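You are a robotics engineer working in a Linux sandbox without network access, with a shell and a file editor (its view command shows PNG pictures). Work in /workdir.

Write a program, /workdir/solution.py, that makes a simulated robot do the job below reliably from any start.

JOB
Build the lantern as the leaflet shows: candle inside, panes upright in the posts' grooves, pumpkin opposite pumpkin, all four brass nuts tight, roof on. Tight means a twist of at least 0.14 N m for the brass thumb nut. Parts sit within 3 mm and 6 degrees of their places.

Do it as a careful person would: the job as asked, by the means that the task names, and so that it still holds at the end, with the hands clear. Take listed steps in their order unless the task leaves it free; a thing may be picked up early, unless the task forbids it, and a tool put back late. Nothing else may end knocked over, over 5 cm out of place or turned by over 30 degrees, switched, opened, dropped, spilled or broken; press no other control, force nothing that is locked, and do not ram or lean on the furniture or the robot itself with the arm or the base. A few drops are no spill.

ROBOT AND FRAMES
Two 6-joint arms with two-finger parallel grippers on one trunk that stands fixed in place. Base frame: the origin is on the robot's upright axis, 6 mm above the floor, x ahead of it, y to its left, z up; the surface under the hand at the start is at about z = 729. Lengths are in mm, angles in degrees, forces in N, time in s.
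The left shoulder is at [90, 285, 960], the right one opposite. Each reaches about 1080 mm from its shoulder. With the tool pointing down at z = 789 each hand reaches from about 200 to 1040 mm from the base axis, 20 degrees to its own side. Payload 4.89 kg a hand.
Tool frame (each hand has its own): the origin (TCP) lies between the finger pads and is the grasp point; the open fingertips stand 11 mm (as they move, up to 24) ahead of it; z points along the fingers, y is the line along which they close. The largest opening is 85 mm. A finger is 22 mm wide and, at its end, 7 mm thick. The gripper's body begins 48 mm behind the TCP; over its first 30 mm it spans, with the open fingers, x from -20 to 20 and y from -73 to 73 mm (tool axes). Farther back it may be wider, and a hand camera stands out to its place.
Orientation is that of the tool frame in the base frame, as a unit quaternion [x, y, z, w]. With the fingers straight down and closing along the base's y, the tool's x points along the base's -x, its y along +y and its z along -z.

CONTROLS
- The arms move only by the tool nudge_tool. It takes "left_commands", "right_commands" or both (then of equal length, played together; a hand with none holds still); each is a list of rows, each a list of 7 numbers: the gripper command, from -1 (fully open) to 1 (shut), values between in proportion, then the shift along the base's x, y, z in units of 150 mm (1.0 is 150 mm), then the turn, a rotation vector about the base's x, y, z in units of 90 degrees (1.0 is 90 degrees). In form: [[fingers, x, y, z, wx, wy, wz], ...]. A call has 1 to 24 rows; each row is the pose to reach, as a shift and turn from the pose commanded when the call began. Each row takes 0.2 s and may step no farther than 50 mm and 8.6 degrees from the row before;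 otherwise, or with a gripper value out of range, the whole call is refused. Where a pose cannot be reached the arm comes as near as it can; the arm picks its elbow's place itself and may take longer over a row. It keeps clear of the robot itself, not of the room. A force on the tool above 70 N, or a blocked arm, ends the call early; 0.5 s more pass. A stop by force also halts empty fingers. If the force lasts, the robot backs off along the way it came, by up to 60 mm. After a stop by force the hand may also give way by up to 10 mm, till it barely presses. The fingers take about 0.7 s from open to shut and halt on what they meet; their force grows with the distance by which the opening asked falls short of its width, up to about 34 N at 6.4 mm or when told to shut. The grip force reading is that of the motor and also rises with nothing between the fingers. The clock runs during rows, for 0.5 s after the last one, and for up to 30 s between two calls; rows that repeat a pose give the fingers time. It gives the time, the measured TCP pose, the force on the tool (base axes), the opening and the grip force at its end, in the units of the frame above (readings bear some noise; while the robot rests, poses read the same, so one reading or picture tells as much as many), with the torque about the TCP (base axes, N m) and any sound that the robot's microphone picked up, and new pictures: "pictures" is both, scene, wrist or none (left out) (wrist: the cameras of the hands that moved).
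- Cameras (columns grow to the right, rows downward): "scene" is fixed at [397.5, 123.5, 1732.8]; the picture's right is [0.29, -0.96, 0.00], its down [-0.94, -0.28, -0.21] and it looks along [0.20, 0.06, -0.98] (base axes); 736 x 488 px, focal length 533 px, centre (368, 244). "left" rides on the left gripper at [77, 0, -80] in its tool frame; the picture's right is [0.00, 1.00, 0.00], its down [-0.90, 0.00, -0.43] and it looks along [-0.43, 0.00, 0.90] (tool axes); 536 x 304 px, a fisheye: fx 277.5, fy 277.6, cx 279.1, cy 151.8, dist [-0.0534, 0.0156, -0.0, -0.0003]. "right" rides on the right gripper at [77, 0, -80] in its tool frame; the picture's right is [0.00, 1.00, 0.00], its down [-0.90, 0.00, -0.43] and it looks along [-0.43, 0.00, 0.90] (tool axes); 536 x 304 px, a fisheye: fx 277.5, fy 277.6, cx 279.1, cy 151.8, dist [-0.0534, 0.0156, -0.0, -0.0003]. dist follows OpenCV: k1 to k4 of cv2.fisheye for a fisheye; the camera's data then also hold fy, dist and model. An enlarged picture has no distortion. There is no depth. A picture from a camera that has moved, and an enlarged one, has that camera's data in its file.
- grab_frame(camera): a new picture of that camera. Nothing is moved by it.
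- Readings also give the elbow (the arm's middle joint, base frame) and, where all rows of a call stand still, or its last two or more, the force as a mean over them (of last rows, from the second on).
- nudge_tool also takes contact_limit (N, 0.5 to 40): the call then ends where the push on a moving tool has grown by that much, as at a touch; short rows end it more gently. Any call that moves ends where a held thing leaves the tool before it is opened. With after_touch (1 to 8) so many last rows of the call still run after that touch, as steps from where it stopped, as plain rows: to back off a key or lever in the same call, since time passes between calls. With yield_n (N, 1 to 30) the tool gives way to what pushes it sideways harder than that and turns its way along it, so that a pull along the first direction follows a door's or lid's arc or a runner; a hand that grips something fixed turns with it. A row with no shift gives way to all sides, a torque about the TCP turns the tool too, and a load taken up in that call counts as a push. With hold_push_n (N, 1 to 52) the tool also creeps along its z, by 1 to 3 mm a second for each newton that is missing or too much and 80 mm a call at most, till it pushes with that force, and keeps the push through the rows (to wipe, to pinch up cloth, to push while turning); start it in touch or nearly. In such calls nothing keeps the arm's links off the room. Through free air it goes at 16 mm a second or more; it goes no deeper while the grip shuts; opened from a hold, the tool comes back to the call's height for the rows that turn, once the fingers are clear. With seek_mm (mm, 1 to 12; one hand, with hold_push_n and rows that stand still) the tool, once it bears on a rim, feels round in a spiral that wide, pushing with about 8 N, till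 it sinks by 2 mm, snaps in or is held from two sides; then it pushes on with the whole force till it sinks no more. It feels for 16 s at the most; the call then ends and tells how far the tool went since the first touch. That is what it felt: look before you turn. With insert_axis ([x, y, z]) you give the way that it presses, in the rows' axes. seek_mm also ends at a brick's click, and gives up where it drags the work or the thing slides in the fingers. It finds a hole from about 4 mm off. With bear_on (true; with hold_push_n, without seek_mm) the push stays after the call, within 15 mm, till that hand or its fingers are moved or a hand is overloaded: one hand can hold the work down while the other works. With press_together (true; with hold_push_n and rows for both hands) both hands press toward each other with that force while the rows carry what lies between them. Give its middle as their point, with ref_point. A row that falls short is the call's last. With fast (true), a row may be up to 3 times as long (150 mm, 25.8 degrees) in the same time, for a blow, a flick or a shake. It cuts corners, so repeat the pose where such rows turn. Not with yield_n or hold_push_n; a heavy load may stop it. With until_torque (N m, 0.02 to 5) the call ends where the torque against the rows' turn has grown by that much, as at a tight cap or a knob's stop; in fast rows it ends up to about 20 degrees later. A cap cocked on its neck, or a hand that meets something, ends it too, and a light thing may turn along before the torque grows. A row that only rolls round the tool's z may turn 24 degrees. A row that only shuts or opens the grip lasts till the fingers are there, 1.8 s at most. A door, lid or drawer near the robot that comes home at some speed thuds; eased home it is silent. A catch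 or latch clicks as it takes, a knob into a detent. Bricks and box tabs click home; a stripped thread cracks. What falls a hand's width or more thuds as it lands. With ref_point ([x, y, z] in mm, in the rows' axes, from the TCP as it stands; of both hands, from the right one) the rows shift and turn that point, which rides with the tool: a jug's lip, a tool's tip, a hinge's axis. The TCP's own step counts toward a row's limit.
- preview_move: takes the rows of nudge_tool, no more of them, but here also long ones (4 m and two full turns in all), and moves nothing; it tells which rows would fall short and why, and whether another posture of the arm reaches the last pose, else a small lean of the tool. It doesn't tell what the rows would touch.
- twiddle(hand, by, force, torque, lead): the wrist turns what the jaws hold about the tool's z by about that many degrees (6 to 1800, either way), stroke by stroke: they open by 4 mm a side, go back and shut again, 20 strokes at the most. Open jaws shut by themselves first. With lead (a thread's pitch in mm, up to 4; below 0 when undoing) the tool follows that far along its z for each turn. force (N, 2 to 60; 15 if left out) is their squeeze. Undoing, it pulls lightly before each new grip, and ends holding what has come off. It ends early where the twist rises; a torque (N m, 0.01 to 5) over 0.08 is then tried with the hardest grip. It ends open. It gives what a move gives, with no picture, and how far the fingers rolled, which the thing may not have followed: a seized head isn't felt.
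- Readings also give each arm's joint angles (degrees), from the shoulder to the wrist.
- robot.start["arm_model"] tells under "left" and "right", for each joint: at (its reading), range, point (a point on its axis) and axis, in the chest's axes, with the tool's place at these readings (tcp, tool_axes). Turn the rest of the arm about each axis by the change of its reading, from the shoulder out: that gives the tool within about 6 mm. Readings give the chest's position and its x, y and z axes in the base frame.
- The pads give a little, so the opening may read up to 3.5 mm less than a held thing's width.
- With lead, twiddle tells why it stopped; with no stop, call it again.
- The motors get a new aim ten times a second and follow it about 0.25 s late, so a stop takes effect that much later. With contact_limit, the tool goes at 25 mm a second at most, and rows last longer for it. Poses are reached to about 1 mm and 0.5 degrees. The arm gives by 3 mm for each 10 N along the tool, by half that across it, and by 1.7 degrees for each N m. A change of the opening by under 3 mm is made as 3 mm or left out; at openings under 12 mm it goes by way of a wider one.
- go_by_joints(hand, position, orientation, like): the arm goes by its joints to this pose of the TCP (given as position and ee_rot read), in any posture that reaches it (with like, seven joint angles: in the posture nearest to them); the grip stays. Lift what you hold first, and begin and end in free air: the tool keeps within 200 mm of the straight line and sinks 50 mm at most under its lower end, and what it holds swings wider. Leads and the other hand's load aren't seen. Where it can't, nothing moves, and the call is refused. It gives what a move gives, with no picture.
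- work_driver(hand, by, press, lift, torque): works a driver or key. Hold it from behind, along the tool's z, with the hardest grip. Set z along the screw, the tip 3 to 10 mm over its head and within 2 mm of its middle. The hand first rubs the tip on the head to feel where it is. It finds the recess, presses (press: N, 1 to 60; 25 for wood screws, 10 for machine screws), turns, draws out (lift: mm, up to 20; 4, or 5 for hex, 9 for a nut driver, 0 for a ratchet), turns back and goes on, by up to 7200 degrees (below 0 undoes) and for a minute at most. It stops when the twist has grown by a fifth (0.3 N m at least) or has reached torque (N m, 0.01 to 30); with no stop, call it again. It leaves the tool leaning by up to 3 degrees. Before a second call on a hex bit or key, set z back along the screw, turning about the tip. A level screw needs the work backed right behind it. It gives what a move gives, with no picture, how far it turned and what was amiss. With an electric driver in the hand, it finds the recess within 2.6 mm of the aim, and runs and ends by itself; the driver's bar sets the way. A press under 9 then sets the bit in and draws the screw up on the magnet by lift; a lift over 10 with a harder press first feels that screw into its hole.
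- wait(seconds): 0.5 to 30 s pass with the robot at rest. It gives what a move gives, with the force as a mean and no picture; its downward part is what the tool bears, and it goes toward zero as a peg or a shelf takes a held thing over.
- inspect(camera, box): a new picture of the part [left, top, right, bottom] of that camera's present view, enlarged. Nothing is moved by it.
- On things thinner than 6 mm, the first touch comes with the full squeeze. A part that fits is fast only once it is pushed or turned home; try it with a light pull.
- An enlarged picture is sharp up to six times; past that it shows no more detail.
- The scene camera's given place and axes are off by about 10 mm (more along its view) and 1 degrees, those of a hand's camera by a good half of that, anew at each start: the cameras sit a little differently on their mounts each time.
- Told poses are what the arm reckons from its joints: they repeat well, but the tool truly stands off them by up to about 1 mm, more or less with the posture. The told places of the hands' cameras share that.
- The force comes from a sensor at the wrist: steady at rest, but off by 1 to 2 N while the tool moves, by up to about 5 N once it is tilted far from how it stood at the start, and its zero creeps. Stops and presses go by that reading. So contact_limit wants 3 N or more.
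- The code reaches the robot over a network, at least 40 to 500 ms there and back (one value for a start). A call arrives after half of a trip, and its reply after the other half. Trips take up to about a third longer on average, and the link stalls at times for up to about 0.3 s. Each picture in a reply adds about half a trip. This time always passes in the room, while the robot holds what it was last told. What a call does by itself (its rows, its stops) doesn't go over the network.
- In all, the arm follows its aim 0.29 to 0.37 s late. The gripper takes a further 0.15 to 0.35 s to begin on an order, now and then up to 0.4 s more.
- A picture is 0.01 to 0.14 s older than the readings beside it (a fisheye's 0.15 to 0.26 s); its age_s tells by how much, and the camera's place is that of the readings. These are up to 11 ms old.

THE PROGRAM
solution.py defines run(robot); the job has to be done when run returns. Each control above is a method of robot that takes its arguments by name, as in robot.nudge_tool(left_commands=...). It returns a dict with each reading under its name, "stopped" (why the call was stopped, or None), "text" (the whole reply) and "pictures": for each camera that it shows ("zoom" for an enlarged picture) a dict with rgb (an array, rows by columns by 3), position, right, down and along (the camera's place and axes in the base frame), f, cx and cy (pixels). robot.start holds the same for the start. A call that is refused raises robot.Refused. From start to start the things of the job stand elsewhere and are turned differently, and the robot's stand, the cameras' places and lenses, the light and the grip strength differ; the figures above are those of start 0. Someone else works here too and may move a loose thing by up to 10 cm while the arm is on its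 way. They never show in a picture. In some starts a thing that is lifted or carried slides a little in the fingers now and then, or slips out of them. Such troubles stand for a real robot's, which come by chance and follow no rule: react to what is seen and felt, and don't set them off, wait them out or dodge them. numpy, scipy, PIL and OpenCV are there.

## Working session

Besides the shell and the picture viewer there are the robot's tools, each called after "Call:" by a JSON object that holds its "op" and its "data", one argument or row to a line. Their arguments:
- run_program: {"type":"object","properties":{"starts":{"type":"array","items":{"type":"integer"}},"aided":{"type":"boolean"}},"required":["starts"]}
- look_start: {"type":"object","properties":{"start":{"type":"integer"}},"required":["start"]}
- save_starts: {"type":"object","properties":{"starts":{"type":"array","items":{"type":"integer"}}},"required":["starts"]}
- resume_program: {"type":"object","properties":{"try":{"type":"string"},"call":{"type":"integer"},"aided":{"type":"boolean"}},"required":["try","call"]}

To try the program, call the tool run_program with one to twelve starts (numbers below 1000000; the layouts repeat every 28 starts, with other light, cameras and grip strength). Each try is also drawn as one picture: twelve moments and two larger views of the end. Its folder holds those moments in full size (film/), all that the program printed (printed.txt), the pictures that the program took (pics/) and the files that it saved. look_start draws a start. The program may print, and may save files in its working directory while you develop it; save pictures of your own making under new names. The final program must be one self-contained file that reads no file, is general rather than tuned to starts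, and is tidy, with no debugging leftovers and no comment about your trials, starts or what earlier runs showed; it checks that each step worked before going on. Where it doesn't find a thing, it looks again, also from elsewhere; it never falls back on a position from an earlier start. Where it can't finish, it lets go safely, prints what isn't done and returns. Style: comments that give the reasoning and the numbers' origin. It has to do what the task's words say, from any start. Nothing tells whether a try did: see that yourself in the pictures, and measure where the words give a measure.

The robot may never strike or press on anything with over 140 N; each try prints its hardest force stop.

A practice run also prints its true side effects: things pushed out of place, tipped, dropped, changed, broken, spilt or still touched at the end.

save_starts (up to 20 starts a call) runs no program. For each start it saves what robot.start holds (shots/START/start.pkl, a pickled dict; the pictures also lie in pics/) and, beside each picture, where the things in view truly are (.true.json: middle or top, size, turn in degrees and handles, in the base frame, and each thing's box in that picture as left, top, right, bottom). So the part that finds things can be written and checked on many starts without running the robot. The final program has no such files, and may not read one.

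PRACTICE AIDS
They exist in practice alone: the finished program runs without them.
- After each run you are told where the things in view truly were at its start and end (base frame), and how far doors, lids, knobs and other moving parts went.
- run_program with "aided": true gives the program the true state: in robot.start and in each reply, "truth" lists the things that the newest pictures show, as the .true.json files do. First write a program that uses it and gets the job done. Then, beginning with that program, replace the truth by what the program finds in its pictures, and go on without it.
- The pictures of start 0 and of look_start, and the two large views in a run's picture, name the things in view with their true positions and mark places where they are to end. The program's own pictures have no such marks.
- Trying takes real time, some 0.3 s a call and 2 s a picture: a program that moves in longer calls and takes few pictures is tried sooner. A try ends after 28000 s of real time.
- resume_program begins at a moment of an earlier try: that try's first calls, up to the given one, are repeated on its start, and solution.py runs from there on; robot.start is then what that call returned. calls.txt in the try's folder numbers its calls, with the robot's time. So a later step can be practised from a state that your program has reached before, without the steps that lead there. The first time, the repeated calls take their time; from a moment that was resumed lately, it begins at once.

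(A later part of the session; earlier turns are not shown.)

```bash
cd /workdir && sed -n 1,360p src/40_job.py
```

```text
# ---------------------------------------------------------------- the job

# Heights over the table.
SWEEP = 285.0   # the TCP for wide pictures; the leaflet leans back out of its way
LOOK = 220.0    # the TCP for a first close picture
CRUISE = 180.0  # the TCP of an empty hand: its tips clear the finished lantern
CARRY = 155.0   # the foot of a carried part: 20 over the nuts
# Places on the table are reckoned from the middle of the leaflet's foot.
SWEEP_ROWS = (-380.0, -220.0, -60.0)  # each picture shows some 300 mm of the table's depth
SWEEP_WIDTH = 540.0
NEXT_TABLE = -410.0  # to the right of that lies someone else's kit

MAX_LEAN = 56.0  # any more, and the wrist comes down to the table


class Hunch:
    """Odds on how far beside its measured place an opening truly is, as the tries tell them."""

    PLAY = 0.55
    OFFSETS = np.moveaxis(np.mgrid[-30:31, -30:31], 0, -1) / 10

    def __init__(self, middle, doubt):
        self.odds = (1 + (norm(self.OFFSETS - middle, axis=2) / doubt) ** 2 / 3) ** -3

    def caught_at(self, offset):
        self.odds *= 1 - 0.9 * np.exp(-(norm(self.OFFSETS - offset, axis=2) / self.PLAY) ** 4)

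    def dragged_at(self, offset, drag):
        """Where a part pulls the lantern along, its play has run out: the opening lies back from there."""
        self.odds *= 1.1 - np.tanh(4 * (self.OFFSETS - offset) @ drag)

    def best_try(self):
        chances = ndimage.gaussian_filter(self.odds, 4.0)  # the play and the arm's scatter together
        return self.OFFSETS.reshape(-1, 2)[chances.argmax()]


class Job:
    def __init__(self, robot):
        self.robot = robot
        self.table = 735.0   # the stated height, till the camera has measured it
        # Till the leaflet is seen, the arms go no farther left than they started, nor to full stretch.
        self.corner = Thing(CORNER, pose(800, robot.start["left_position"][1] - SWEEP_WIDTH / 2, self.table))
        self.left, self.right = Hand(robot, "left", self.corner), Hand(robot, "right", self.corner)
        self.hand = self.right
        self.lantern = Thing(BASE, pose())  # the base with all that is built on it
        self.built = [(BASE, pose())]       # each shape with its seat
        self.chart = None    # the last sweep
        self.loose = []      # what it suggests is on the table, likeliest first
        self.rack = None     # of the panes
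        self.tried = []      # where the hand has reached for a part
        self.open_seats = {shape: list(seats) for shape, seats in STEPS.items()}
        self.setbacks = 0    # since the last part went in
        self.faults = []

    # -- getting about

    def over(self, place, height):
        return raised(place, self.table + height - place[2, 3])

    def aloft(self, thing):
        """The thing's place, raised to the height at which it is carried."""
        return raised(thing.place, self.table + CARRY - thing.corners[:, 2].min())

    def from_leaflet(self, points):
        return apply(inv(self.corner.place), points)

    def travel(self, place, rest=1):
        """Up, across and down; parts may lie beside the leaflet, so the way leads round its front."""
        hand = self.hand
        ends = [self.over(end, max(CRUISE, end[2, 3] - self.table)) for end in (hand.aim, place)]
        detour = [pose(*-self.corner.place[:2, 0] * max(0, self.from_leaflet(end[:3, 3])[0] + 20)) @ end for end in ends]
        hand.go(ends[0], *detour, ends[1], place, step=30 if hand.load else ROW_MM, rest=rest)

    def park(self):
        """Out to the hand's own side, where the other arm can pass."""
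        aside = 30 if self.hand is self.left else -180
        self.travel(self.over(tool_pose(self.hand.shoulder + [300, aside, 0], 0), SWEEP + 80), rest=0)

    def use(self, hand):
        if hand is not self.hand:
            self.park()
            self.hand = hand

    def hand_for(self, point):
        """The hand that reaches straight down there, else the nearer one, which will have to lean."""
        for hand in (self.left, self.right):
            if hand.reaches(self.over(tool_pose(point, 0), LOOK)):
                return hand
        return min((self.left, self.right), key=lambda hand: norm(point - hand.shoulder))

    def parts(self):
        return [Thing(shape, self.lantern.place @ seat) for shape, seat in self.built]

    def around(self, thing, radius=250):
        """What may hide it or be in the way; a false hint in its very place does neither."""
        return [other for other in self.loose + self.parts()
                if other is not thing and norm(other.middle - thing.middle) < radius
                and other.distance(thing.middle) > 0 and thing.distance(other.middle) > 0]

    # -- finding things

    def sweep(self, attempt=0):
        """Wide pictures from a grid over the table; later attempts shift it."""
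        hand, views = self.hand, []
        shift = np.array([(0, 0, SWEEP), (-80, 0, SWEEP), (-40, -120, SWEEP)][attempt % 3])
        columns = np.linspace(SWEEP_WIDTH / 2, -SWEEP_WIDTH / 2, 4 + attempt % 2)
        for x in SWEEP_ROWS:
            for y in columns:
                self.travel(hand.nearest_station(tool_pose(apply(self.corner.place, shift + (x, y, 0)), 0)), rest=2)
                views.append(hand.wide_view())
            columns = columns[::-1]
        self.chart = TableMap(views, self.table)

    def find_leaflet(self):
        score, place = best([(0.0, None), *self.chart.candidates(LEAFLET, pose(), [("print", 37), ("print", 101)],
                                                                 np.arange(-25, 26))])
        self.note("leaflet", score, untwist(place))
        if score > 0.45:  # one column off, it would match by about 0.35
            self.corner.place = place
        return score > 0.45

    def credit(self, thing):
        """How far a hint may be trusted, from 0 to 1. The leaflet pictures all parts, and the
        rack looks like lying posts between its panes."""
        alike = [self.lantern] * (thing.shape is not BASE) + [self.rack] * (thing.shape is POST)
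        if self.corner.distance(thing.corners).min() < -14 or any(other and other.covers(thing) for other in alike):
            return 0.0
        astray = max(0, NEXT_TABLE - self.from_leaflet(thing.middle)[1])
        return (1.0 if thing.upright else 0.8) / (1 + astray / 60)

    def hints(self, shape):
        """Places where the last sweep shows the shape's colours, likeliest first."""
        found = [(score * self.credit(Thing(shape, place)), Thing(shape, place))
                 for rest, sections in RESTS[shape] if sections
                 for score, place in self.chart.candidates(shape, rest, sections, np.arange(0, 180, 7.5))]
        hints = []
        for score, thing in sorted(found, key=lambda entry: -entry[0]):
            if score > 0.1 and not any(thing.overlaps(other) for other in hints):
                hints.append(thing)
        return hints

    def strays(self, shape):
        """Hints for a part that has fallen onto the lantern or the rack."""
        known = self.parts() + [thing for thing in self.loose if thing.upright]
        found = [self.chart.surplus(shape.colour, site, known) for site in (self.lantern, self.rack) if site]
        self.note("  strays", *[x for share, point in found for x in (share, point)])
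        return [Thing(shape, pose(*point - shape.middle)) for share, point in found if share > 0.3]

    def take_stock(self):
        self.loose = self.hints(RACK)[:1]
        self.rack = next(iter(self.loose), None)
        for shape, seats in self.open_seats.items():
            self.loose += self.hints(shape)[:len(seats) - (self.hand.load is shape)]

    def survey(self, attempt=0):
        self.use(self.left)
        self.sweep(attempt)
        self.take_stock()

    def look_at(self, thing, offset=(-40, 0, 0)):
        station = self.over(tool_pose(thing.middle + offset, 0), SWEEP if self.hand.load else LOOK)
        self.travel(self.hand.nearest_station(station))

    def find_lantern(self):
        """Of its four quarter turns, which look alike, the one nearest to its last is taken."""
        shape, yaw = self.lantern.shape, yaw_of(self.lantern.place)
        doubt = ON_TABLE if self.hand.calibrated else (8, 8, 15, 1, 1, 5)
        for attempt in range(3):
            self.sweep(attempt)
            self.find_leaflet()
            for hint in self.hints(BASE)[:4]:
                thing = Thing(shape, pose(*hint.place[:3, 3], yaw))
                self.look_at(thing)
                view = self.hand.close_view(thing.corners, 30)
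                heights = (0,) if self.hand.calibrated else (-14, 0, 14)
                quality, place = best(recognise(view, Thing(shape, raised(thing.place, height)), 28,
                                                all_turns(shape), doubt, view.held) for height in heights)
                self.note("lantern?", quality, untwist(place))
                if quality > (0.55 if shape is BASE else 0.45):
                    self.lantern.place = tilted_like(pose(), place)
                    return
        raise Setback("the lantern's base is not to be seen")

    def calibrate(self, thing):
        """Finds how the camera sits on the hand, from pictures of one thing taken from all round.

        Turning the hand tells the camera's sideways place, leaning it the camera's height, and
        changing the distance and stepping aside tell its direction.
        """
        hand, views, places = self.hand, [], []
        stations = [(280, 0, 0, 0), (250, -70, 0, 0), (300, -130, 0, 0), (330, -60, 25, 0), (300, 0, 0, 120),
                    (420, 0, 0, 0), (300, 0, -15, 0), (330, 0, 30, 0), (300, 0, 0, -120), (330, 60, 25, 0),
                    (300, 130, 0, 0), (250, 70, 0, 0), (220, 0, 0, 0)]
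        for distance, yaw, lean, aside in stations:
            tool = turn(z=yaw) @ turn(y=-lean) @ FINGERS_DOWN
            tool[:3, 3] = thing.place[:3, 3] + BASE.middle - apply(tool @ hand.mount, [-aside, 0, distance])
            if not hand.reaches(tool, spare=15):
                continue
            hand.go(tool, rest=2)
            view = hand.close_view(thing.corners, 20)
            quality, place = recognise(view, thing, 20, [0], (8, 8, 15, 1, 1, 0.5))
            if quality > 0.5:
                views.append(view)
                places.append(place)
                thing.place = tilted_like(thing.place, place)
        if len(views) < 6:
            raise Setback(f"the {thing.shape.name} was lost from sight while the camera was calibrated")
        hand.mount_error, thing.place = solve_mount(views, places, thing)
        hand.calibrated = True
        self.note("calibrated", len(views), untwist(hand.mount_error), untwist(thing.place))

    def prepare(self):
        self.use(self.left)
        self.find_lantern()
        self.calibrate(self.lantern)
        self.table = self.lantern.place[2, 3]
        self.sweep()
        self.find_leaflet()
        self.take_stock()

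    def confirm(self, thing):
        """Looks closely whether a hint is that part, and measures where and how it rests."""
        self.use(self.hand_for(thing.middle))
        hand, shape, blockers = self.hand, thing.shape, self.around(thing)
        span, doubt = (14, ON_TABLE) if hand.calibrated else (26, (8, 8, 15, 1, 1, 5))
        self.look_at(thing)
        views = [hand.close_view(thing.corners, span + 6)]
        quality, place = best(fit_rests(views[0], thing, self.table, span, doubt, blockers))
        share = colour_share(views, Thing(shape, place), blockers)
        self.note(shape.name + "?", quality, share, untwist(place), tilt_of(place))
        if not hand.calibrated:
            if quality < 0.5 or share < 0.35:
                return False
            thing.place = place
            self.calibrate(thing)
            return self.confirm(thing)
        # One picture won't do for a doubtful fit, nor tell the ends of a fallen nut apart.
        if quality < 0.72 or share < 0.35 or (shape is NUT and tilt_of(place) > 3):
            if views[0].coloured(shape.colour).mean() < 0.015:  # a part fills 3 % of the picture at least
                return False
            for offset in ((-20, 110, 0), (80, 0, 0), (-20, -110, 0)):
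                self.look_at(thing, offset)
                views.append(hand.close_view(thing.corners, 28))
            quality, place = fit_anyhow(views, thing, self.table, blockers)
            self.note("  anyhow", quality, untwist(place), tilt_of(place))
            if quality < 0.6:
                return False
        thing.place = place
        if shape in (POST, FRAME) and tilt_of(place) > 100:  # these are the same either way up
            thing.place = place @ pose(*2 * shape.middle, 90) @ turn(x=180)
        if shape is POST and thing.upright:
            thing.place = match_grooves(views[0], thing.place)
        if shape in PANES and not thing.upright:
            thing.place = match_motif(views, thing)
        return True

    def find(self, shape):
        def ease(thing):  # one close neighbour leaves a way to grip it, two may not
            gaps = sorted([norm(other.middle - thing.middle) for other in self.around(thing)] + [70, 70])
            return min(70, gaps[1]) + 50 * thing.upright - 60 * sum(norm(thing.middle - at) < 20 for at in self.tried)

        known = sorted((thing for thing in self.loose if thing.shape is shape), key=ease, reverse=True)
        guesses = known[:1]  # if that is gone, it may be in the way elsewhere, which calls for a new survey
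        if self.setbacks:
            guesses = self.strays(shape) + known + self.hints(shape)[len(known):][:min(self.setbacks, 4)]
        for thing in guesses:
            confirmed = self.confirm(thing)
            self.loose = [thing] * confirmed + [other for other in self.loose if other is not thing]
            if confirmed:
                return thing
        raise Setback(f"the {shape.name} is not where it was looked for")

    def measure_lantern(self, *newcomers):
        """It stands loose on the table, and gives way to every part that goes in."""
        view = self.hand.close_view(self.lantern.corners)
        blockers, doubt = [*self.loose, *view.held, *newcomers], (4, 4, 0.02, 0.005, 0.005, 3)
        for span, turns in ((4, [0]), (20, np.arange(-21, 22, 1.5))):
            quality, place = recognise(view, self.lantern, span, turns, doubt, blockers)
            self.note("  lantern", quality, untwist(inv(self.lantern.place) @ place)[[0, 1, 5]])
            if quality > 0.42:
                self.lantern.place = place
                return view
        return None

    # -- handling parts

    def awkwardness(self, place, grasp, obstacles):
        """What speaks against a pose of the hand: little room, a lean, a camera that is turned
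        away from the robot, and reaching over the next table."""
        hand, body = self.hand, Thing(gripper_shape(round(grasp.width)), place).corners
        if (180 - tilt_of(place) > MAX_LEAN or body[:, 2].min() < self.table - 0.7
                or not all(hand.reaches(raised(place, lift), opening=grasp.opening)
                           for lift in (0, self.table + CRUISE + 60 - place[2, 3]))):
            return np.inf
        yaw, *lean = hand.coordinates(place)[3:]
        return ((yaw / 90) ** 2 + (norm(lean) / 45) ** 2
                + max(0, 12 - hand.clearance(place, grasp.opening, obstacles)) ** 2 / 8
                + max(0, NEXT_TABLE - self.from_leaflet(body)[:, 1].min()) / 15)

    def best_way(self, grasp, targets, obstacles):
        """The awkwardness and the number of the target to which that grasp brings a part best."""
        return min(((self.awkwardness(target @ grasp.place, grasp, obstacles), number)
                    for number, target in enumerate(targets)), default=(np.inf, 0))

    def obstacles(self, thing=None):
        """Points on all things but that one."""
        return np.vstack([other.skin for other in (self.around(thing, np.inf) if thing else [*self.loose, self.lantern])])

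    def free_spots(self, thing):
        """A few bare places, roomy and near the thing, that both this hand and the left one reach."""
        radius, taken = norm((thing.corners - thing.middle)[:, :2], axis=1).max(), self.obstacles(thing)[::5, :2]
        rated, spots = [], []
        for spot, room in self.chart.bare_spots():
            x, y, _ = self.from_leaflet([*spot, 0])
            if room > radius and SWEEP_ROWS[0] - 40 < x < -radius - 60 and abs(y) < -NEXT_TABLE - 80:
                room = min(room, norm(taken - spot, axis=1).min(), radius + 90)
                rated.append((room - 0.05 * norm(spot - thing.middle[:2]), *spot))
        for _, *spot in sorted(rated, reverse=True):
            above = self.over(tool_pose((*spot, 0), 0), LOOK)
            if (len(spots) < 4 and all(norm(np.subtract(spot, other)) > 80 for other in spots)
                    and self.left.reaches(above, spare=40) and self.hand.reaches(above, spare=20)):
                spots.append(spot)
        return spots

    def stopovers(self, thing, lying):
        """Where a part may be set down: standing, or lying so that the hand can come at it from
        its top end next time."""
        spots, fallen = self.free_spots(thing), None if thing.upright else FALLEN.get(thing.shape)
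        spin, tilts = (fallen.spin(thing), [90] if lying else fallen.stands) if fallen else (0, [] if lying else [0])
        beds = [pose(*spot, self.table, yaw) for spot in spots for yaw in range(0, 360, 30)]
        if lying:
            obstacles, next_time = self.obstacles(thing), tool_pose((30, 0, 30), 0, (0, 45, 0))
            beds = [bed for bed in beds if self.awkwardness(bed @ next_time, GRASPS[CANDLE][0], obstacles) < 3]
        return [bed @ tipped(thing.shape, tilt, spin) for tilt in tilts for bed in beds]

    def plan(self, thing):
        """The least awkward grasp, and the part's stopover if it cannot go straight to a seat."""
        shape, obstacles = thing.shape, self.obstacles(thing)
        grasps = GRASPS[shape] + (FALLEN[shape].grasps(thing) if shape in FALLEN and not thing.upright else [])
        picking = {grasp: grasp.risk + self.awkwardness(thing.place @ grasp.place, grasp, obstacles) for grasp in grasps}

        def best_pair(grasps, targets):
            least, pair = np.inf, (None, None)
            for grasp in sorted(grasps, key=picking.get):
                if picking[grasp] < least - 0.5:
                    placing, number = self.best_way(grasp, targets, obstacles)
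                    if picking[grasp] + placing < least:
                        least, pair = picking[grasp] + placing, (grasp, targets[number])
            return least, pair

        seats = [self.lantern.place @ way for _, way in self.ways_in(shape) if self.hand is self.left]
        _, (grasp, _) = best_pair([grasp for grasp in grasps if grasp.straight], seats)
        least, choice = picking.get(grasp, np.inf), (grasp, None)
        for extra, lying in ((4, False), (14, True)):  # 8 stands for a gap of 4 mm, 18 for none
            if extra < least:
                cost, pair = best_pair(grasps, self.stopovers(thing, lying))
                if extra + cost < least:
                    least, choice = extra + cost, pair
        self.note("  cost", least, *([self.hand.coordinates(place @ choice[0].place) for place in (thing.place, choice[1])] if choice[1] is not None else []))
        if np.isinf(least):
```

```bash
cd /workdir && sed -n 361,700p src/40_job.py
```

```text
            raise Setback(f"the {shape.name} cannot be gripped where it is")
        return choice

    def pick(self, thing, grasp):
        hand, shape = self.hand, thing.shape

        def short_by(distance):
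            place = thing.place @ grasp.place
            return pose(*-distance * pad_axes(place)[:3, 1]) @ place

        def approach(place):
            if hand.feel(place):
                raise Setback(f"the hand touched something on its way to the {shape.name}")

        hand.opening = grasp.opening
        outlook = short_by(35 + max(-10, thing.corners[:, 2].max() - short_by(0)[2, 3]))
        self.travel(self.over(outlook, max(CRUISE, outlook[2, 3] - self.table)), rest=0)
        approach(outlook)
        # Someone may have moved it meanwhile; from here it is also measured best.
        quality, place = recognise(hand.close_view(thing.corners), thing, 2, [0], ON_TABLE, self.around(thing))
        change = untwist(inv(thing.place) @ place)
        self.note("  again", quality, change)
        thing.place = place if shape.period else place @ turn(z=-change[5])
        if quality < 0.5 or (shape.period and norm(change[3:]) > 10):
            raise Setback(f"the {shape.name} is not as it was seen")
        approach(short_by(3))
        hand.settle(short_by(0), np.zeros(3), tolerance=0.6)
        grip = inv(hand.tool) @ thing.place
        hand.set_fingers(0)
        self.note("  gripped", hand.width, untwist(grip @ grasp.place), hand.force)
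        if abs(hand.width - grasp.width) > 2.5:
            raise Setback(f"the jaws read {hand.width} mm, which is not the {shape.name}")
        # The pads centre it and square it up between them.
        hand.grip = twist(untwist(grip @ grasp.place) * [1, 0, 1, 0, 1, 0]) @ inv(grasp.place)
        hand.load, hand.grasp, hand.source = shape, grasp, thing.place
        self.loose.remove(thing)
        hand.go(raised(hand.aim, 25), step=8)
        self.lift(step=25)

    def lift(self, step):
        hand = self.hand
        hand.go(self.aloft(Thing(hand.load, hand.aim @ hand.grip)) @ inv(hand.grip), step=step)

    def holds(self):
        return self.hand.load and self.hand.width > self.hand.grasp.width - 3

    def view_load(self):
        hand = self.hand
        if not self.holds():
            raise Setback(f"the {hand.load.name} has slipped out")
        return hand.close_view(apply(hand.tool @ hand.grip, hand.load.corners), 14)

    def measure_load(self):
        """Checks that the part is still held, and measures how.

        One picture tells depth only to about 2 mm, so the simplest account that fits is taken.
        """
        view = self.view_load()
        quality, place = fit_load(view, [(across, 0) for across in range(-2, 3)], AS_GRIPPED)
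        quality, place = best([(quality + 0.05, place), fit_slide(view)])
        pads = pad_axes(view.tool)
        free, knocked = recognise(view, Thing(view.load, place), 10, np.arange(-15, 16, 1.5), KNOCKED, frame=pads)
        self.note("  load", untwist(inv(view.tool) @ place @ inv(view.grip)), quality, free, untwist(inv(place) @ knocked), self.hand.width)
        if free > quality and (quality < 0.5 or norm(untwist(inv(place) @ knocked)[3:]) > 1.5):
            quality, place = free, knocked
        if quality < 0.45:
            raise Setback(f"the {view.load.name} has turned in the fingers")
        # The end near the camera rules these fits, but it is the foot that has to go in.
        quality, by_foot = fit([view], Thing(view.load.foot, place), FOOT_ASIDE, frame=pads)
        self.note("  foot", quality, view.tool[:3, :3].T @ (by_foot - place)[:3, 3])
        self.hand.grip = inv(view.tool) @ (by_foot if quality > 0.5 else place)

    def measure_slide(self):
        """A part that seems to stop short may only have slid down in the fingers."""
        view = self.view_load()
        (part,) = view.held
        quality, place = fit_slide(view, [self.lantern])
        slide = (part.place - place)[2, 3]
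        self.note("  slide", quality, slide)
        if quality > 0.5 and abs(slide) > 0.9:  # any less is the scatter of a fit
            self.hand.grip = view.grip = inv(view.tool) @ raised(part.place, -slide)
        return view

    def follow_socket(self, view, target):
        """Where the socket under the held post is now: the post drags the base along by its rod."""
        seat, (base, *others) = inv(self.lantern.place) @ target, self.parts()
        quality, place = recognise(view, base, 3, [0], (2, 2, 0.02, 0.005, 0.005, 0.5), view.held + others)
        self.note("  socket", quality, (place @ seat - target)[:2, 3])
        if quality > 0.5:
            self.lantern.place = place
        return self.lantern.place @ seat

    def carry(self, target):
        self.travel(self.aloft(Thing(self.hand.load, target)) @ inv(self.hand.grip))

    def lower(self, target, catches, doubt=0.5, tries=8):
        """Feels the held part straight down onto the target; tells whether it got there.

        Where it catches on an edge, it is lifted and tried a little to the side, since sliding it
        would drag the lantern along.
        """
        hand, offset = self.hand, np.zeros(2)

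        def tool_at(height):
            return pose(*offset, height) @ target @ inv(hand.grip)

        def miss():
            return (hand.tool @ hand.grip - target)[:3, 3]

        hunch, lowest = Hunch(offset, doubt), max(catches)
        # Seats are felt within 1 mm of their height, so half way to the last edge is safe.
        start, seated = lowest + 4, np.clip(min(catches) / 2, 2, 8)
        while tries:
            hand.settle(tool_at(start), hand.grip[:3, 3])
            heights = [start]
            while heights[-1] > -4:  # a stop takes 0.3 s, so it goes at 5 mm/s near every edge
                gap = min(heights[-1] - edge for edge in (*catches, 0) if heights[-1] - edge > -4)
                heights.append(heights[-1] - np.clip(gap - 4, 1, 25))
            hand.play([tool_at(height) for height in heights[1:]], contact_limit=TOUCH)
            if not self.holds():
                break
            view = self.measure_slide() if miss()[2] > seated else None
            height, drag = miss()[2], np.zeros(2)
            self.note("  lowered", offset, miss()[:2], height, untwist(inv(target) @ hand.tool @ hand.grip)[3:])
            if height <= seated:
                return height > -3.3  # else it has met nothing
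            on_rim = hand.load is POST and height < 6 < max(catches)
            if on_rim:
                socket = self.follow_socket(view, target)
                target, drag = socket, (socket - target)[:2, 3]
            if height < lowest - 5:  # it has passed an edge, so this offset was about right
                hunch = Hunch((0, 0), 0.4) if on_rim else Hunch(miss()[:2], 0.6)
                lowest, tries = height, max(tries, 10)
            hunch.caught_at(miss()[:2])
            hunch.dragged_at(miss()[:2], drag)
            offset, start, tries = hunch.best_try(), height + 2.5, tries - 1
            hand.go(raised(hand.aim, 4))
        return False

    def let_go(self):
        hand = self.hand
        hand.set_fingers(min(WIDE_OPEN, hand.width + 11) if hand.opening == 0 else hand.opening)
        hand.load = None
        hand.go(self.over(hand.aim, max(CRUISE + 20, hand.aim[2, 3] - self.table)), step=20)
        hand.opening = WIDE_OPEN

    def set_down(self, target):
        shape = self.hand.load
        self.carry(target)
        self.measure_load()
        self.lower(target, [RACK_TOP - RACK_FLOOR if shape in PANES else 5])
        self.loose.insert(0, Thing(shape, target))
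        self.let_go()

    # -- building

    def opening_for(self, shape, seat, view):
        """Where a part has to go in: panes follow their two posts, nuts their rod, the roof the frame."""
        target, parts, shifts = self.lantern.place @ seat, self.parts(), []
        guide = POST if shape in PANES else FRAME if shape is ROOF else None
        guides = [part for part in parts if part.shape is guide and norm((part.middle - target[:3, 3])[:2]) < 50]
        for part in [Thing(TIP, target)] if shape is NUT else guides:
            if shape is NUT:
                quality, place = fit([view], part, (1, 1, 0.02, 0.02, 0.02, 0.02), view.held)
            else:
                blockers = [other for other in parts if other is not part] + view.held
                quality, place = fit([view], part, (0.5, 0.5, 0.05, 0.4, 0.4, 1.5), blockers)
            shifts.append(apply(place - part.place, 2 * part.shape.middle)[:2].clip(-1.3, 1.3) * (quality > 0.5))
        self.note("  guides", *shifts)
        return pose(*np.mean(shifts, axis=0)) @ target if shifts else target

    def ways_in(self, shape):
        """Every open seat for that part, in each of the turns that it may have: (number, seat)."""
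        return [(number, way) for number, seat in enumerate(self.open_seats[shape]) for way in equivalents(shape, seat)]

    def insert(self):
        """Brings the held part to a seat. Gives the seat's number and place."""
        hand, shape = self.hand, self.hand.load
        ways, stop = self.ways_in(shape), THREAD_START * (shape is NUT)
        for doubt, tries in ((0.5, 6), (0.7, 8), (1.0, 12)):
            # They are rated 10 mm higher up, since the fingertips come equally close to any seat.
            cost, choice = self.best_way(hand.grasp, [self.lantern.place @ raised(way, 10) for _, way in ways], self.obstacles())
            if not np.isfinite(cost):
                break
            seat = ways[choice][1]
            self.carry(self.lantern.place @ seat)
            self.measure_load()
            view = self.measure_lantern()
            if not view:
                self.find_lantern()
                self.take_stock()
                continue
            target = raised(self.opening_for(shape, seat, view), stop)
            # A part that slips out on its way in may well have fallen into place.
            if self.lower(target, np.subtract(CATCHES[shape], stop), doubt, tries) or not self.holds():
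                return ways[choice]
            self.lift(step=10)
        raise Setback(f"the {shape.name} does not go in")

    def screw_down(self):
        """Runs the held nut down its rod and tightens it. Gives the twist that it got.

        The lantern would turn along before the nut is tight, so the hand presses it onto the
        table meanwhile: the arm's give makes 3 N of each mm.
        """
        hand, grasp = self.hand, self.hand.grasp
        nut = (hand.tool @ hand.grip)[:3, 3]
        # A first turn about the nut's own axis catches the thread, however it sits in the fingers.
        hand.load = None
        hand.go(*[pose(*nut, -angle) @ pose(*-nut) @ hand.aim for angle in (20, 40, 60)])
        gap, heading = THREAD_START - PITCH / 6, hand.heading(nut)
        lowest = self.table + FRAME_TOP + grasp.place[2, 3] + 1
        slack, twists, felt = [], [0.0, 0.0], []

        def tool_at(roll, press=0.0):
            return tool_pose((*nut[:2], lowest + max(gap, 0) - press), heading + roll)

        def rolled():
            return hand.coordinates(hand.aim)[3] - heading

        def roll_to(end, opening, press=0.0, step=ROLL_DEGREES, **options):
            hand.opening, start = opening, tool_at(rolled(), press)
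            return hand.play([hand.aim, hand.aim, start, *hand.path(start, tool_at(end, press), step_degrees=step)], **options)

        def wind_back(limit):
            """Goes back by whole flats of the nut, as near to that roll as they allow."""
            roll_to(limit - (limit - rolled()) % NUT.period, grasp.opening)
            slack.append(hand.torque[2])

        for _ in range(12):  # 7 strokes would do
            wind_back(166)
            start = rolled()
            # Noise alone reaches 0.05 N m. A stop comes 0.3 s late, so the last strokes are slow.
            stopped = roll_to(-150, 0, 1.5, ROLL_DEGREES if gap > 1 else ROW_DEGREES, until_torque=0.1)
            gap -= PITCH * (start - rolled()) / 360
            self.note("  stroke", gap, bool(stopped), hand.torque[2], hand.force, hand.width)
            if abs(hand.width - grasp.width) > 2.5:
                raise Setback("the nut has come off its rod")
            # The stop has undone it a little. It is tightened in steps of about 0.06 N m; if the
            # pads slide over the corners twice before that is done, a quick swing takes it farther.
            for swing in (0, 0, 68, 68) if stopped else ():
                wind_back(20)
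                for step in (swing, 7, 7, 7, 7, 7, 7):
                    roll_to(rolled() - step, 0, 3.5)
                    twists = sorted([*twists, hand.torque[2] - np.mean(slack[-6:])])
                    felt.append(hand.torque[2] - np.mean(slack[-6:]))
                    if twists[-2] > 1.35 * TIGHT:  # the highest reading may be noise
                        self.note("  twist", np.array(felt), hand.force, hand.width)
                        return twists[-2]
                self.note("  twist", np.array(felt), hand.force, hand.width); felt = []
                if twists[-1] < 0.7 * TIGHT:  # not on the frame yet
                    break
            if twists[-2] > 0.8 * TIGHT:
                break
        return twists[-2]

    def check(self, shape, seat):
        """Looks whether the part sits where it should."""
        for aside in (0, 80, -80):
            self.look_at(Thing(BASE, pose(y=aside) @ self.lantern.place))
            part = Thing(shape, self.lantern.place @ seat)
            if not self.measure_lantern(part):
                self.find_lantern()
            part.place = self.lantern.place @ seat
            view = self.hand.close_view(part.corners)
            turns = all_turns(shape) if shape is NUT else [0]
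            quality, place = recognise(view, part, 1, turns, (0.7, 0.7, 0.3, 0.5, 0.5, 3), [self.lantern])
            share = colour_share([view], Thing(shape, place), [self.lantern])
            off = inv(part.place) @ place
            self.note("  sits", quality, share, untwist(off), self.hand.reading["clock"])
            if quality > max(0.45, 0.8 - share) and norm(apply(off, shape.middle) - shape.middle) < 3 and tilt_of(off) < 6:
                return
        raise Setback(f"the {shape.name} is not on its seat")

    def add_part(self, shape):
        """Puts one such part on the lantern, or at least where it can be gripped for that."""
        thing = self.find(shape)
        self.tried.append(thing.middle)
        grasp, stopover = self.plan(thing)
        self.pick(thing, grasp)
        if stopover is not None:
            self.set_down(stopover)
            return
        number, seat = self.insert()
        if shape is NUT and self.screw_down() < TIGHT:
            self.faults.append("a nut is not tight")
        self.let_go()
        self.check(shape, seat)
        del self.open_seats[shape][number]
        self.built.append((shape, seat))
        self.setbacks = 0
        self.lantern.shape = Shape("lantern", period=90)
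        for part in self.built:
            self.lantern.shape.include(*part)

    def empty_hand(self):
        """A part that is still held goes back where it came from, by feel alone if need be."""
        hand = self.hand
        with contextlib.suppress(Setback):
            if self.holds():
                self.set_down(hand.source)
        if self.holds():
            hand.feel(self.over(hand.aim, 20))
        self.let_go()

    def persist(self, task, done, attempts):
        """Works at a task till it is done. After a setback, anything may lie elsewhere."""
        troubled = False
        for _ in range(attempts):
            try:
                if troubled:
                    self.empty_hand()
                    if self.left.calibrated:
                        self.survey(self.setbacks - 1)
                troubled = False
                self.checkpoint()
                task()
            except Setback as setback:
                print(f"Setback: {setback}.")
                troubled = True
                self.setbacks += 1
            if done():
                return True
        return False

    def build(self):
        going = self.persist(self.prepare, lambda: self.loose, 3)
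        for shape, seats in self.open_seats.items():
            going = going and self.persist(lambda: self.add_part(shape), lambda: not seats, 8 + 3 * len(seats))
        for step in ([] if going else [self.empty_hand]) + [self.park]:
            with contextlib.suppress(Setback):
                step()
        self.faults += [f"{len(seats)} x {shape.name} not fitted" for shape, seats in self.open_seats.items() if seats]
        print("Not done: " + ", ".join(self.faults) + "." if self.faults else "The lantern is built.")


def run(robot):
    Job(robot).build()
```

```bash
cd /workdir && cat src/20_view.py src/25_fit.py
```

```text
# ---------------------------------------------------------------- pictures

# Ranges of hue, saturation and brightness, with the grey table taken as white.
COLOURS = {
    "walnut": ((8, 30), (0.15, 0.62), (0.2, 1.0)),
    "pine": ((29, 43), (0.22, 0.68), (0.35, 2.0)),
    "orange": ((10, 30), (0.6, 1.0), (0.3, 2.0)),
    "green": ((62, 102), (0.22, 0.9), (0.15, 1.1)),
    "brass": ((38, 54), (0.5, 1.0), (0.35, 2.0)),
    "cream": ((28, 65), (0.065, 0.28), (0.7, 2.0)),
    "amber": ((25, 52), (0.3, 1.0), (0.3, 2.0)),
    "vivid": ((8, 110), (0.24, 1.0), (0.15, 2.0)),
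    "grey": ((0, 360), (0.0, 0.12), (0.55, 1.3)),
    "black": ((0, 360), (0.0, 0.22), (0.05, 0.58)),
}
EDGE_DIRECTIONS = 12


def fisheye_pixels(lens, local):
    """OpenCV's fisheye model, for points in the camera's frame."""
    off_axis = np.maximum(np.hypot(local[..., 0], local[..., 1]), 1e-9)
    angle = np.minimum(np.arctan2(off_axis, local[..., 2]), 1.6)
    bent = angle * (1 + sum(k * angle ** (2 * i + 2) for i, k in enumerate(lens["dist"])))
    return local[..., :2] * (bent / off_axis)[..., None] * [lens["f"], lens["fy"]] + [lens["cx"], lens["cy"]]


def told_camera(picture):
    place = np.eye(4)
    place[:3, :3] = Rotation.from_matrix(np.c_[picture["right"], picture["down"], picture["along"]]).as_matrix()
    place[:3, 3] = picture["position"]
    return place


def sample(image, pixels):
    pixels = np.asarray(pixels, np.float32)
    return cv2.remap(image, pixels[..., 0], pixels[..., 1], cv2.INTER_LINEAR, borderMode=cv2.BORDER_REPLICATE)


class View:
    """One picture of a hand's camera, wide or enlarged."""

    def __init__(self, picture, hand):
        self.picture, self.hand = picture, hand
        self.told = told_camera(picture)
        self.opening, self.load, self.grip = round(hand.width), hand.load, hand.grip

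    @property
    def camera(self):
        return self.told @ self.hand.mount_error

    @property
    def tool(self):
        return self.told @ inv(self.hand.mount)

    @property
    def gripper(self):
        return Thing(gripper_shape(self.opening), self.tool)

    @property
    def held(self):
        return [Thing(self.load, self.tool @ self.grip)] if self.load else []

    def pixels(self, points, camera=None):
        local = apply(inv(self.camera if camera is None else camera), points)
        if "dist" in self.picture:
            return fisheye_pixels(self.picture, local)
        centre = [self.picture["cx"], self.picture["cy"]]
        return local[..., :2] / np.maximum(local[..., 2:], 1.0) * self.picture["f"] + centre

    def inside(self, pixels, margin=4):
        rows, columns = self.picture["rgb"].shape[:2]
        return np.all((pixels >= margin) & (pixels < [columns - margin, rows - margin]), axis=-1)

    def scale(self, point):
        """Pixels per mm at that point."""
        return self.picture["f"] / norm(point - self.camera[:3, 3])

    def hsv(self):
        """Colours relative to the table's grey, which takes out the camera's cast and gain."""
        rgb = self.picture["rgb"].astype(np.float32)
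        some = rgb[::4, ::4].reshape(-1, 3)
        red, green, blue = some.T
        grey = ((some.min(axis=1) > 90) & (np.ptp(some, axis=1) < 0.27 * some.max(axis=1))
                & (2 * green - red - blue < 0.12 * green))  # not the green table next door
        white = np.median(some[grey], axis=0) if grey.any() else some.mean(axis=0)
        return cv2.cvtColor(cv2.GaussianBlur(rgb / white, (0, 0), 0.8), cv2.COLOR_RGB2HSV)

    def surroundings(self):
        """The usual brightness round each pixel, over about 20 degrees of the view."""
        levels = (100 * self.hsv[..., 2]).clip(0, 255).astype(np.uint8)
        return cv2.medianBlur(levels, min(int(self.picture["f"] / 6), 127) * 2 + 1) / 100

    def coloured(self, colour):
        if colour == "print":
            return (self.hsv[..., 2] < 0.86 * self.surroundings).astype(np.float32)
        low, high = np.transpose(COLOURS[colour])
        burnt = self.picture["rgb"][..., :1] > 250  # with the red clipped, the hue reads yellower
        mask = np.all((self.hsv >= low) & (self.hsv <= high + burnt * [12, 0, 0]), axis=2)
        if colour == "cream":  # in bright light it loses its hue, but outshines the table round it
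            mask |= (self.hsv[..., 1] < 0.2) & (self.hsv[..., 2] > 1.1 * np.maximum(self.surroundings, 1.0))
        return mask.astype(np.float32)

    def covered_by(self, things):
        """1 within the outlines of these things, else 0."""
        mask = np.zeros(self.picture["rgb"].shape[:2], np.float32)
        for thing in things:
            for solid in thing.shape.solids[:7 if thing.shape.name == "hand" else None]:  # the rest is behind the camera
                outline = self.pixels(apply(thing.place, solid.corners)).clip(-2000, 2000)
                cv2.fillConvexPoly(mask, cv2.convexHull(outline.astype(np.int32)), 1.0)
        return mask

    def unblocked(self):
        """1 where the picture shows the room, 0 on the fingers, their load and the black border."""
        mask = (1 - self.covered_by([self.gripper, *self.held])) * (self.picture["rgb"].max(axis=2) > 6)
        return cv2.erode(mask, np.ones((15, 15)))

    def lab(self):
        lab = cv2.cvtColor(self.picture["rgb"].astype(np.float32) / 255, cv2.COLOR_RGB2Lab)
        return cv2.GaussianBlur(lab, (0, 0), 0.9)

    def grain(self):
        """The slope that noise alone gives; most of any picture is plain surface."""
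        return max(0.12, float(np.median(norm(self.lab[::3, 2:] - self.lab[::3, :-2], axis=2))) / 2)

    def edge_maps(self):
        """For each direction, from 0 to 1, how clearly an edge runs across it."""
        down, right = np.gradient(self.lab, axis=(0, 1))
        xx, xy, yy = (cv2.blur((a * b).sum(axis=2), (3, 3))
                      for a, b in ((right, right), (right, down), (down, down)))
        slope = np.sqrt(np.maximum(xx + yy, 1e-9))
        clear = np.maximum(slope - 2 * self.grain, 0)
        clear /= clear + 1.5
        maps = []
        for angle in np.arange(EDGE_DIRECTIONS) * 2 * np.pi / EDGE_DIRECTIONS:
            agreement = ((xx - yy) * np.cos(angle) + 2 * xy * np.sin(angle)) / slope ** 2
            maps.append((clear * np.maximum(agreement, 0) ** 3).astype(np.float32))
        return maps

    def visible_edges(self, thing, blockers=()):
        """The thing's edge points and tangents (in its own frame) that this picture shows."""
        eye = self.camera[:3, 3]
        points, tangents = thing.shape.edges(apply(inv(thing.place), eye))
        placed = apply(thing.place, points)
        shown = self.inside(self.pixels(placed))
        for blocker in (thing, self.gripper, *blockers):
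            shown &= ~blocker.hides(placed, eye)
        return points[shown], tangents[shown]

    def outline(self, place, points, tangents):
        """Pixels of edge points, and the edges' normals there."""
        pixels = self.pixels(apply(place, points))
        along = self.pixels(apply(place, points + 0.1 * tangents)) - pixels
        return pixels, along[:, ::-1] * [-1, 1] / (norm(along, axis=1, keepdims=True) + 1e-9)

    def nearest_edges(self, pixels, normals, reach):
        """Offsets along the normals to the likeliest edge within reach, and trust from 0 to 1."""
        offsets = np.arange(-reach - 2, reach + 3)
        across = pixels[:, None] + offsets[:, None] * normals[:, None]
        along = (normals[:, ::-1] * [-1, 1])[:, None]
        profile = sum(sample(self.lab, across + shift * along) for shift in (-2, 0, 2)) / 3
        slope = norm(profile[:, 2:] - profile[:, :-2], axis=2) / 2
        before, at, after = slope[:, :-2], slope[:, 1:-1], slope[:, 2:]
        peaks = at * ((at >= before) & (at > after))
        peak = (np.sqrt(peaks) * np.exp(-0.7 * (offsets[2:-2] / reach) ** 2)).argmax(axis=1)
        index = np.arange(len(pixels)), peak
        bend = np.minimum(before[index] - 2 * at[index] + after[index], -1e-6)
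        found = peak - reach + np.clip(0.5 * (before[index] - after[index]) / bend, -0.5, 0.5)
        return found, np.clip((peaks[index] - 2 * self.grain) / 1.5, 0, 1)


# ---------------------------------------------------------------- measuring

# How far a thing may be from where it is expected: x, y, z, then turns about them.
ON_TABLE = (8, 8, 0.2, 0.05, 0.05, 10)
ASKEW = (5, 5, 5, 8, 8, 8)
# A held part, in the pads' axes: as gripped, once it has slid, once it has been knocked, and its foot.
AS_GRIPPED = (1.5, 0.05, 0.3, 0.3, 1, 0.02)
SLID = (0.05, 3, 0.3, 0.3, 1, 0.02)
KNOCKED = (3, 3, 0.3, 0.3, 1, 5)
FOOT_ASIDE = (0.7, 0.02, 0.3, 0.02, 0.02, 0.02)
MOUNT_DOUBT = (6, 6, 10, 0.6, 0.6, 0.6)  # a hand's camera on its mount


def fit(views, thing, doubt, blockers=(), frame=None):
    """Moves a thing till its edges lie on those in the pictures.

    doubt holds the standard deviations of its place, in the axes of frame (else upright
    axes at its middle). Gives the share of the edges that were met, and the new place.
    """
    sights = [(view, *view.visible_edges(thing, blockers)) for view in views]
    sights = [sight for sight in sights if len(sight[1]) >= 10]
    if not sights:
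        return 0.0, thing.place
    frame = pose(*thing.middle) if frame is None else frame
    in_frame, stiffness, state = inv(frame) @ thing.place, np.power(doubt, -2.0), np.zeros(6)

    def place(at):
        return frame @ twist(at) @ in_frame

    def measure(reach, view, points, tangents):
        pixels, normals = view.outline(place(state), points, tangents)
        nudged = np.array([view.pixels(apply(place(state + 0.01 * step), points)) for step in np.eye(6)])
        return (*view.nearest_edges(pixels, normals, reach), ((nudged - pixels) * normals).sum(axis=2).T / 0.01)

    for reach in (7, 5, 3, 3):  # pixels
        offsets, trust, slopes = map(np.concatenate, zip(*(measure(reach, *sight) for sight in sights)))
        change = np.zeros(6)
        for tolerance in np.geomspace(reach / 2, reach / 6, 6):
            # Neighbouring points share their errors, hence the weight of only a half each.
            weights = 0.5 * trust / (1 + ((offsets - slopes @ change) / tolerance) ** 2)
            change = np.linalg.solve(slopes.T * weights @ slopes + np.diag(stiffness),
                                     slopes.T * weights @ offsets - state * stiffness)
        state += change
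    met = (trust > 0.1) * np.exp(-((offsets - slopes @ change) / 1.5) ** 2)
    return float(met.mean()), place(state)


def search(view, thing, span, turns, blockers=(), frame=None, count=5):
    """Likely places of a thing that may have slid by span along the x and y of frame
    (else of the table) and turned about its z by one of turns. Best first."""
    frame = pose(*thing.middle) if frame is None else frame
    scale = view.scale(thing.middle)
    step = max(4 / scale, span / 16)
    blur = np.ones((int(step * scale) // 2 * 2 + 1,) * 2)  # no edge may fall between two steps
    maps = np.array([cv2.blur(cv2.dilate(layer, blur), (3, 3)) for layer in view.edge_maps])
    maps[:, [0, -1]] = maps[:, :, [0, -1]] = 0
    line = np.arange(-round(span / step), round(span / step) + 1) * step
    shifts = np.array(list(itertools.product(line, line, [0.0])))
    found = []
    for angle in turns:
        place = frame @ turn(z=angle) @ inv(frame) @ thing.place
        points, tangents = view.visible_edges(Thing(thing.shape, place), blockers)
        if len(points) < 10:
            continue
        pixels, normals = view.outline(place, points, tangents)
        direction = np.round(np.arctan2(normals[:, 1], normals[:, 0]) / np.pi * EDGE_DIRECTIONS).astype(int)
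        drift = [view.pixels(apply(place, points) + frame[:3, axis]) - pixels for axis in (0, 1)]
        moved = (pixels + 0.5 + np.tensordot(shifts[:, :2], drift, 1)).astype(int)
        moved = moved.clip(0, np.array(maps.shape[:0:-1]) - 1)
        scores = maps[direction % EDGE_DIRECTIONS, moved[..., 1], moved[..., 0]].mean(axis=1)
        found.append((scores.max(), pose(*frame[:3, :3] @ shifts[scores.argmax()]) @ place))
    places = []
    for _, place in sorted(found, key=lambda entry: -entry[0]):
        if all(abs(apply(place - other, thing.shape.corners)).max() > 2.5 for other in places):
            places.append(place)
    return places[:count]


def search_askew(views, thing, blockers, tries=4):
    """Places near the thing's, in any attitude, where its outline covers its colour in all views."""
    shape, gains = thing.shape, []
    for view in views:
        paint = ndimage.binary_fill_holes(view.coloured(shape.colour))
        alike = view.covered_by(other for other in blockers if other.shape.colour == shape.colour)
        hidden = view.covered_by(other for other in blockers if other.shape is not RACK)
        gain = np.where(paint, 1 - alike, 0.7 * hidden - 1) / view.scale(thing.middle) ** 2
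        gains.append(cv2.GaussianBlur(gain.astype(np.float32), (0, 0), view.scale(thing.middle)))
    faces = np.concatenate([solid.triangles for solid in shape.solids]) - shape.middle
    shares = (np.array([(i, j, 5 - i - j) for i in range(6) for j in range(6 - i)]) + 1 / 3) / 6

    def loss(states):
        turns = Rotation.from_rotvec(states[3:].T, degrees=True).as_matrix()
        placed = np.einsum("nij,fcj->nfci", turns, faces) + (thing.middle + states[:3].T)[:, None, None]
        total = 0.0
        for view, gain in zip(views, gains):
            corners = view.pixels(placed)
            areas = abs(np.linalg.det(corners[:, :, 1:] - corners[:, :, :1]))
            gained = sample(gain, (shares @ corners).reshape(len(placed), -1, 2))
            total -= (areas * gained.reshape(*areas.shape, -1).mean(axis=2)).sum(axis=1)
        return total

    bounds = [(-45, 45)] * 3 + [(-180, 180)] * 3
    results = [optimize.differential_evolution(loss, bounds, maxiter=150, popsize=25, recombination=0.9, seed=seed,
                                               polish=False, updating="deferred", vectorized=True) for seed in range(tries)]
    return [pose(*thing.middle) @ twist(result.x) @ pose(*-shape.middle) for result in results]


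def recognise(view, thing, span, turns, doubt, blockers=(), frame=None):
    """The best fit among the likely places of a thing."""
    places = [thing.place, *search(view, thing, span, turns, blockers, frame)]
    for _ in range(2):  # once more from the best place, where other edges may show
        quality, place = best(fit([view], Thing(thing.shape, place), doubt, blockers, frame) for place in places)
        places = [place]
    return quality, place


def pad_axes(tool):
    """Axes between the pads: x level, y as nearly downward as it can be, z the line of closing."""
    across = np.cross(tool[:3, 1], UP) / norm(tool[:2, 1])
    axes = tool @ pose(z=12)
    axes[:3, :3] = np.c_[across, np.cross(tool[:3, 1], across), tool[:3, 1]]
    return axes


def fit_load(view, shifts, doubt, blockers=()):
    """The best fit of the held part, from each of these shifts between the pads."""
    (part,), pads = view.held, pad_axes(view.tool)
    starts = (Thing(part.shape, pads @ pose(*shift) @ inv(pads) @ part.place) for shift in shifts)
    return best(fit([view], start, doubt, blockers, pads) for start in starts)


def fit_slide(view, blockers=()):
    return fit_load(view, [(0, slide) for slide in np.arange(-3, 28, 1.5)], SLID, blockers)


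def match_grooves(view, place):
    """Turns a post's place so that its grooves lie where its nearer end shows two notches."""
    end = POST_HEIGHT * (apply(inv(place), view.camera[:3, 3])[2] > 0)
    within = [(6.2, 0), (6.2, 1.2), (6.2, -1.2), (7, 1.5), (8.6, 1.5), (7, -1.5), (8.6, -1.5)]
    beside = [(4.1, 0), (4.1, 1.2), (4.1, -1.2), (7, 4.0), (8.6, 4.0), (7, -4.0), (8.6, -4.0)]
    pairs = np.array([at_height(within, end), at_height(beside, end)])
    colours = np.array([sample(view.lab, view.pixels(apply(place @ quarter, pairs))) for quarter in QUARTERS])
    contrast = norm(colours[:, 0] - colours[:, 1], axis=2).mean(axis=1)
    return place @ QUARTERS[np.minimum(contrast, np.roll(contrast, -1)).argmax()]


def match_motif(views, pane):
    """Turns a pane's place so that its picture is the right way up: the pumpkin is broad below
    the pane's middle, the leaf above it. If neither is to be seen, the higher end is the top."""
    view = max(views, key=lambda view: abs(apply(inv(pane.place), view.camera[:3, 3])[1]))
    spots = np.array([[(x, 0, 25.5 if pane.shape is PUMPKIN else 55.0) for x in (-8, -6, 6, 8)]])
    places = [pane.place, pane.place @ pose(z=PANE_HEIGHT) @ turn(y=180)]
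    paint = view.coloured(pane.shape.colour)
    return min(places, key=lambda place: sample(paint, view.pixels(apply(place, spots))).mean() - 0.4 * place[2, 2])


def solve_mount(views, places, thing):
    """The camera's error on its mount and the place of a thing of known tilt, such that the
    places that the views gave for that thing, each by itself, agree."""
    points = thing.shape.corners[::max(1, len(thing.shape.corners) // 16)]
    seen = [view.pixels(apply(place, points)) for view, place in zip(views, places)]

    def moved(change):
        return pose(*thing.middle) @ pose(*change) @ pose(*-thing.middle) @ thing.place

    def misfit(state):
        placed = apply(moved(state[6:]), points)
        offsets = [(view.pixels(placed, view.told @ twist(state[:6])) - pixels) / view.scale(placed[0])
                   for view, pixels in zip(views, seen)]
        return np.r_[np.ravel(offsets) / 0.5, state[:6] / MOUNT_DOUBT]

    state = optimize.least_squares(misfit, np.zeros(10), loss="soft_l1").x
    return twist(state[:6]), moved(state[6:])


def all_turns(shape, period=None):
    """Turns in steps that move the shape's rim by about 1 mm."""
    period = shape.period if period is None else period
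    step = np.clip(np.degrees(1.2 / norm(shape.corners[:, :2], axis=1).max()), 1.5, 5)
    return np.arange(-period / 2, period / 2, step) if period else [0.0]


def colour_share(views, thing, blockers=()):
    """How much of the thing's visible surface has the colour that it should have."""
    points, painted, seen = thing.skin, 0.0, 1
    for view in views:
        pixels = view.pixels(thing.middle + 0.93 * (points - thing.middle))
        shown = view.inside(pixels)
        for blocker in (thing, view.gripper, *blockers):
            shown &= ~blocker.hides(points, view.camera[:3, 3])
        painted += sample(view.coloured(thing.shape.colour), pixels[None])[0, shown].sum()
        seen += shown.sum()
    return painted / seen


class TableMap:
    """What several wide pictures agree on, as maps of the table seen from above."""

    CELL = 4.0

    def __init__(self, views, table):
        self.views, self.table, self.layers = views, table, {}
        eyes = np.array([view.camera[:2, 3] for view in views])
        self.corner = eyes.min(axis=0) - [200, 450]  # as far as the fisheye sees well
        size = ((eyes.max(axis=0) + 450 - self.corner) / self.CELL).astype(int)
        self.grid = self.corner + self.CELL * np.moveaxis(np.indices(size), 0, -1)

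    def agreement(self, images, points):
        """The weighted mean of one image per view, at a table of points."""
        votes, total = 0.0, 0.02
        for view, image in zip(self.views, images):
            pixels = view.pixels(points)
            nearness = (300 / norm(points - view.camera[:3, 3], axis=2)).clip(0, 1) ** 3
            weight = nearness * view.inside(pixels) * sample(view.unblocked, pixels)
            votes, total = votes + weight * sample(image, pixels), total + weight
        return (votes / total).astype(np.float32)

    def layer(self, colour, height):
        if (colour, height) not in self.layers:
            points = np.dstack([self.grid, np.full(self.grid.shape[:2], self.table + height)])
            self.layers[colour, height] = self.agreement([view.coloured(colour) for view in self.views], points)
        return self.layers[colour, height]

    def surplus(self, colour, site, known):
        """Where, in the space over a site, there is most of a colour that the known things
        don't account for: (share, point)."""
        alike = [thing for thing in known if thing.shape.colour == colour]
        images = [view.coloured(colour) * cv2.erode(1 - view.covered_by(alike), np.ones((5, 5))) for view in self.views]
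        points = apply(site.place, np.moveaxis(np.mgrid[-80:81:4, -80:81:4, 20:150:4], 0, -1))
        shares = self.agreement(images, points.reshape(len(points), -1, 3)).reshape(points.shape[:3])
        shares = ndimage.gaussian_filter(shares, 1.2)
        return shares.max(), points.reshape(-1, 3)[shares.argmax()]

    def match(self, thing, colour, height):
        """For each cell, how well that colour fills the thing's section at that height, and only that."""
        half = int(norm(thing.corners[:, :2], axis=1).max() / self.CELL) + 6
        cells = self.CELL * (np.moveaxis(np.indices((2 * half + 1,) * 2), 0, -1) - half)
        within = thing.distance(np.dstack([cells, np.full(cells.shape[:2], height)])) < 0.5
        outside = ndimage.distance_transform_edt(~within) * self.CELL
        around = (outside > 7) & (outside < 18)
        return cv2.filter2D(self.layer(colour, height), -1, within / within.sum() - around / around.sum())

    def candidates(self, shape, rest, sections, yaws):
        """Where the shape, resting that way, explains the (colour, height) sections: (score, place)."""
        scores = [np.mean([self.match(Thing(shape, pose(yaw=yaw) @ rest), *section) for section in sections], axis=0)
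                  for yaw in yaws]
        top, which = np.max(scores, axis=0), np.argmax(scores, axis=0)
        peaks = np.argwhere((top == ndimage.maximum_filter(top, 13)) & (top > 0.15))
        return [(float(top[i, j]), pose(*self.grid[i, j], self.table, yaws[which[i, j]]) @ rest) for i, j in peaks]

    def bare_spots(self):
        """Points of the table, 20 mm apart, each with its distance from what is not bare table."""
        room = ndimage.distance_transform_edt(self.layer("grey", 0) > 0.5) * self.CELL
        return zip(self.grid[::5, ::5].reshape(-1, 2), room[::5, ::5].ravel())
```

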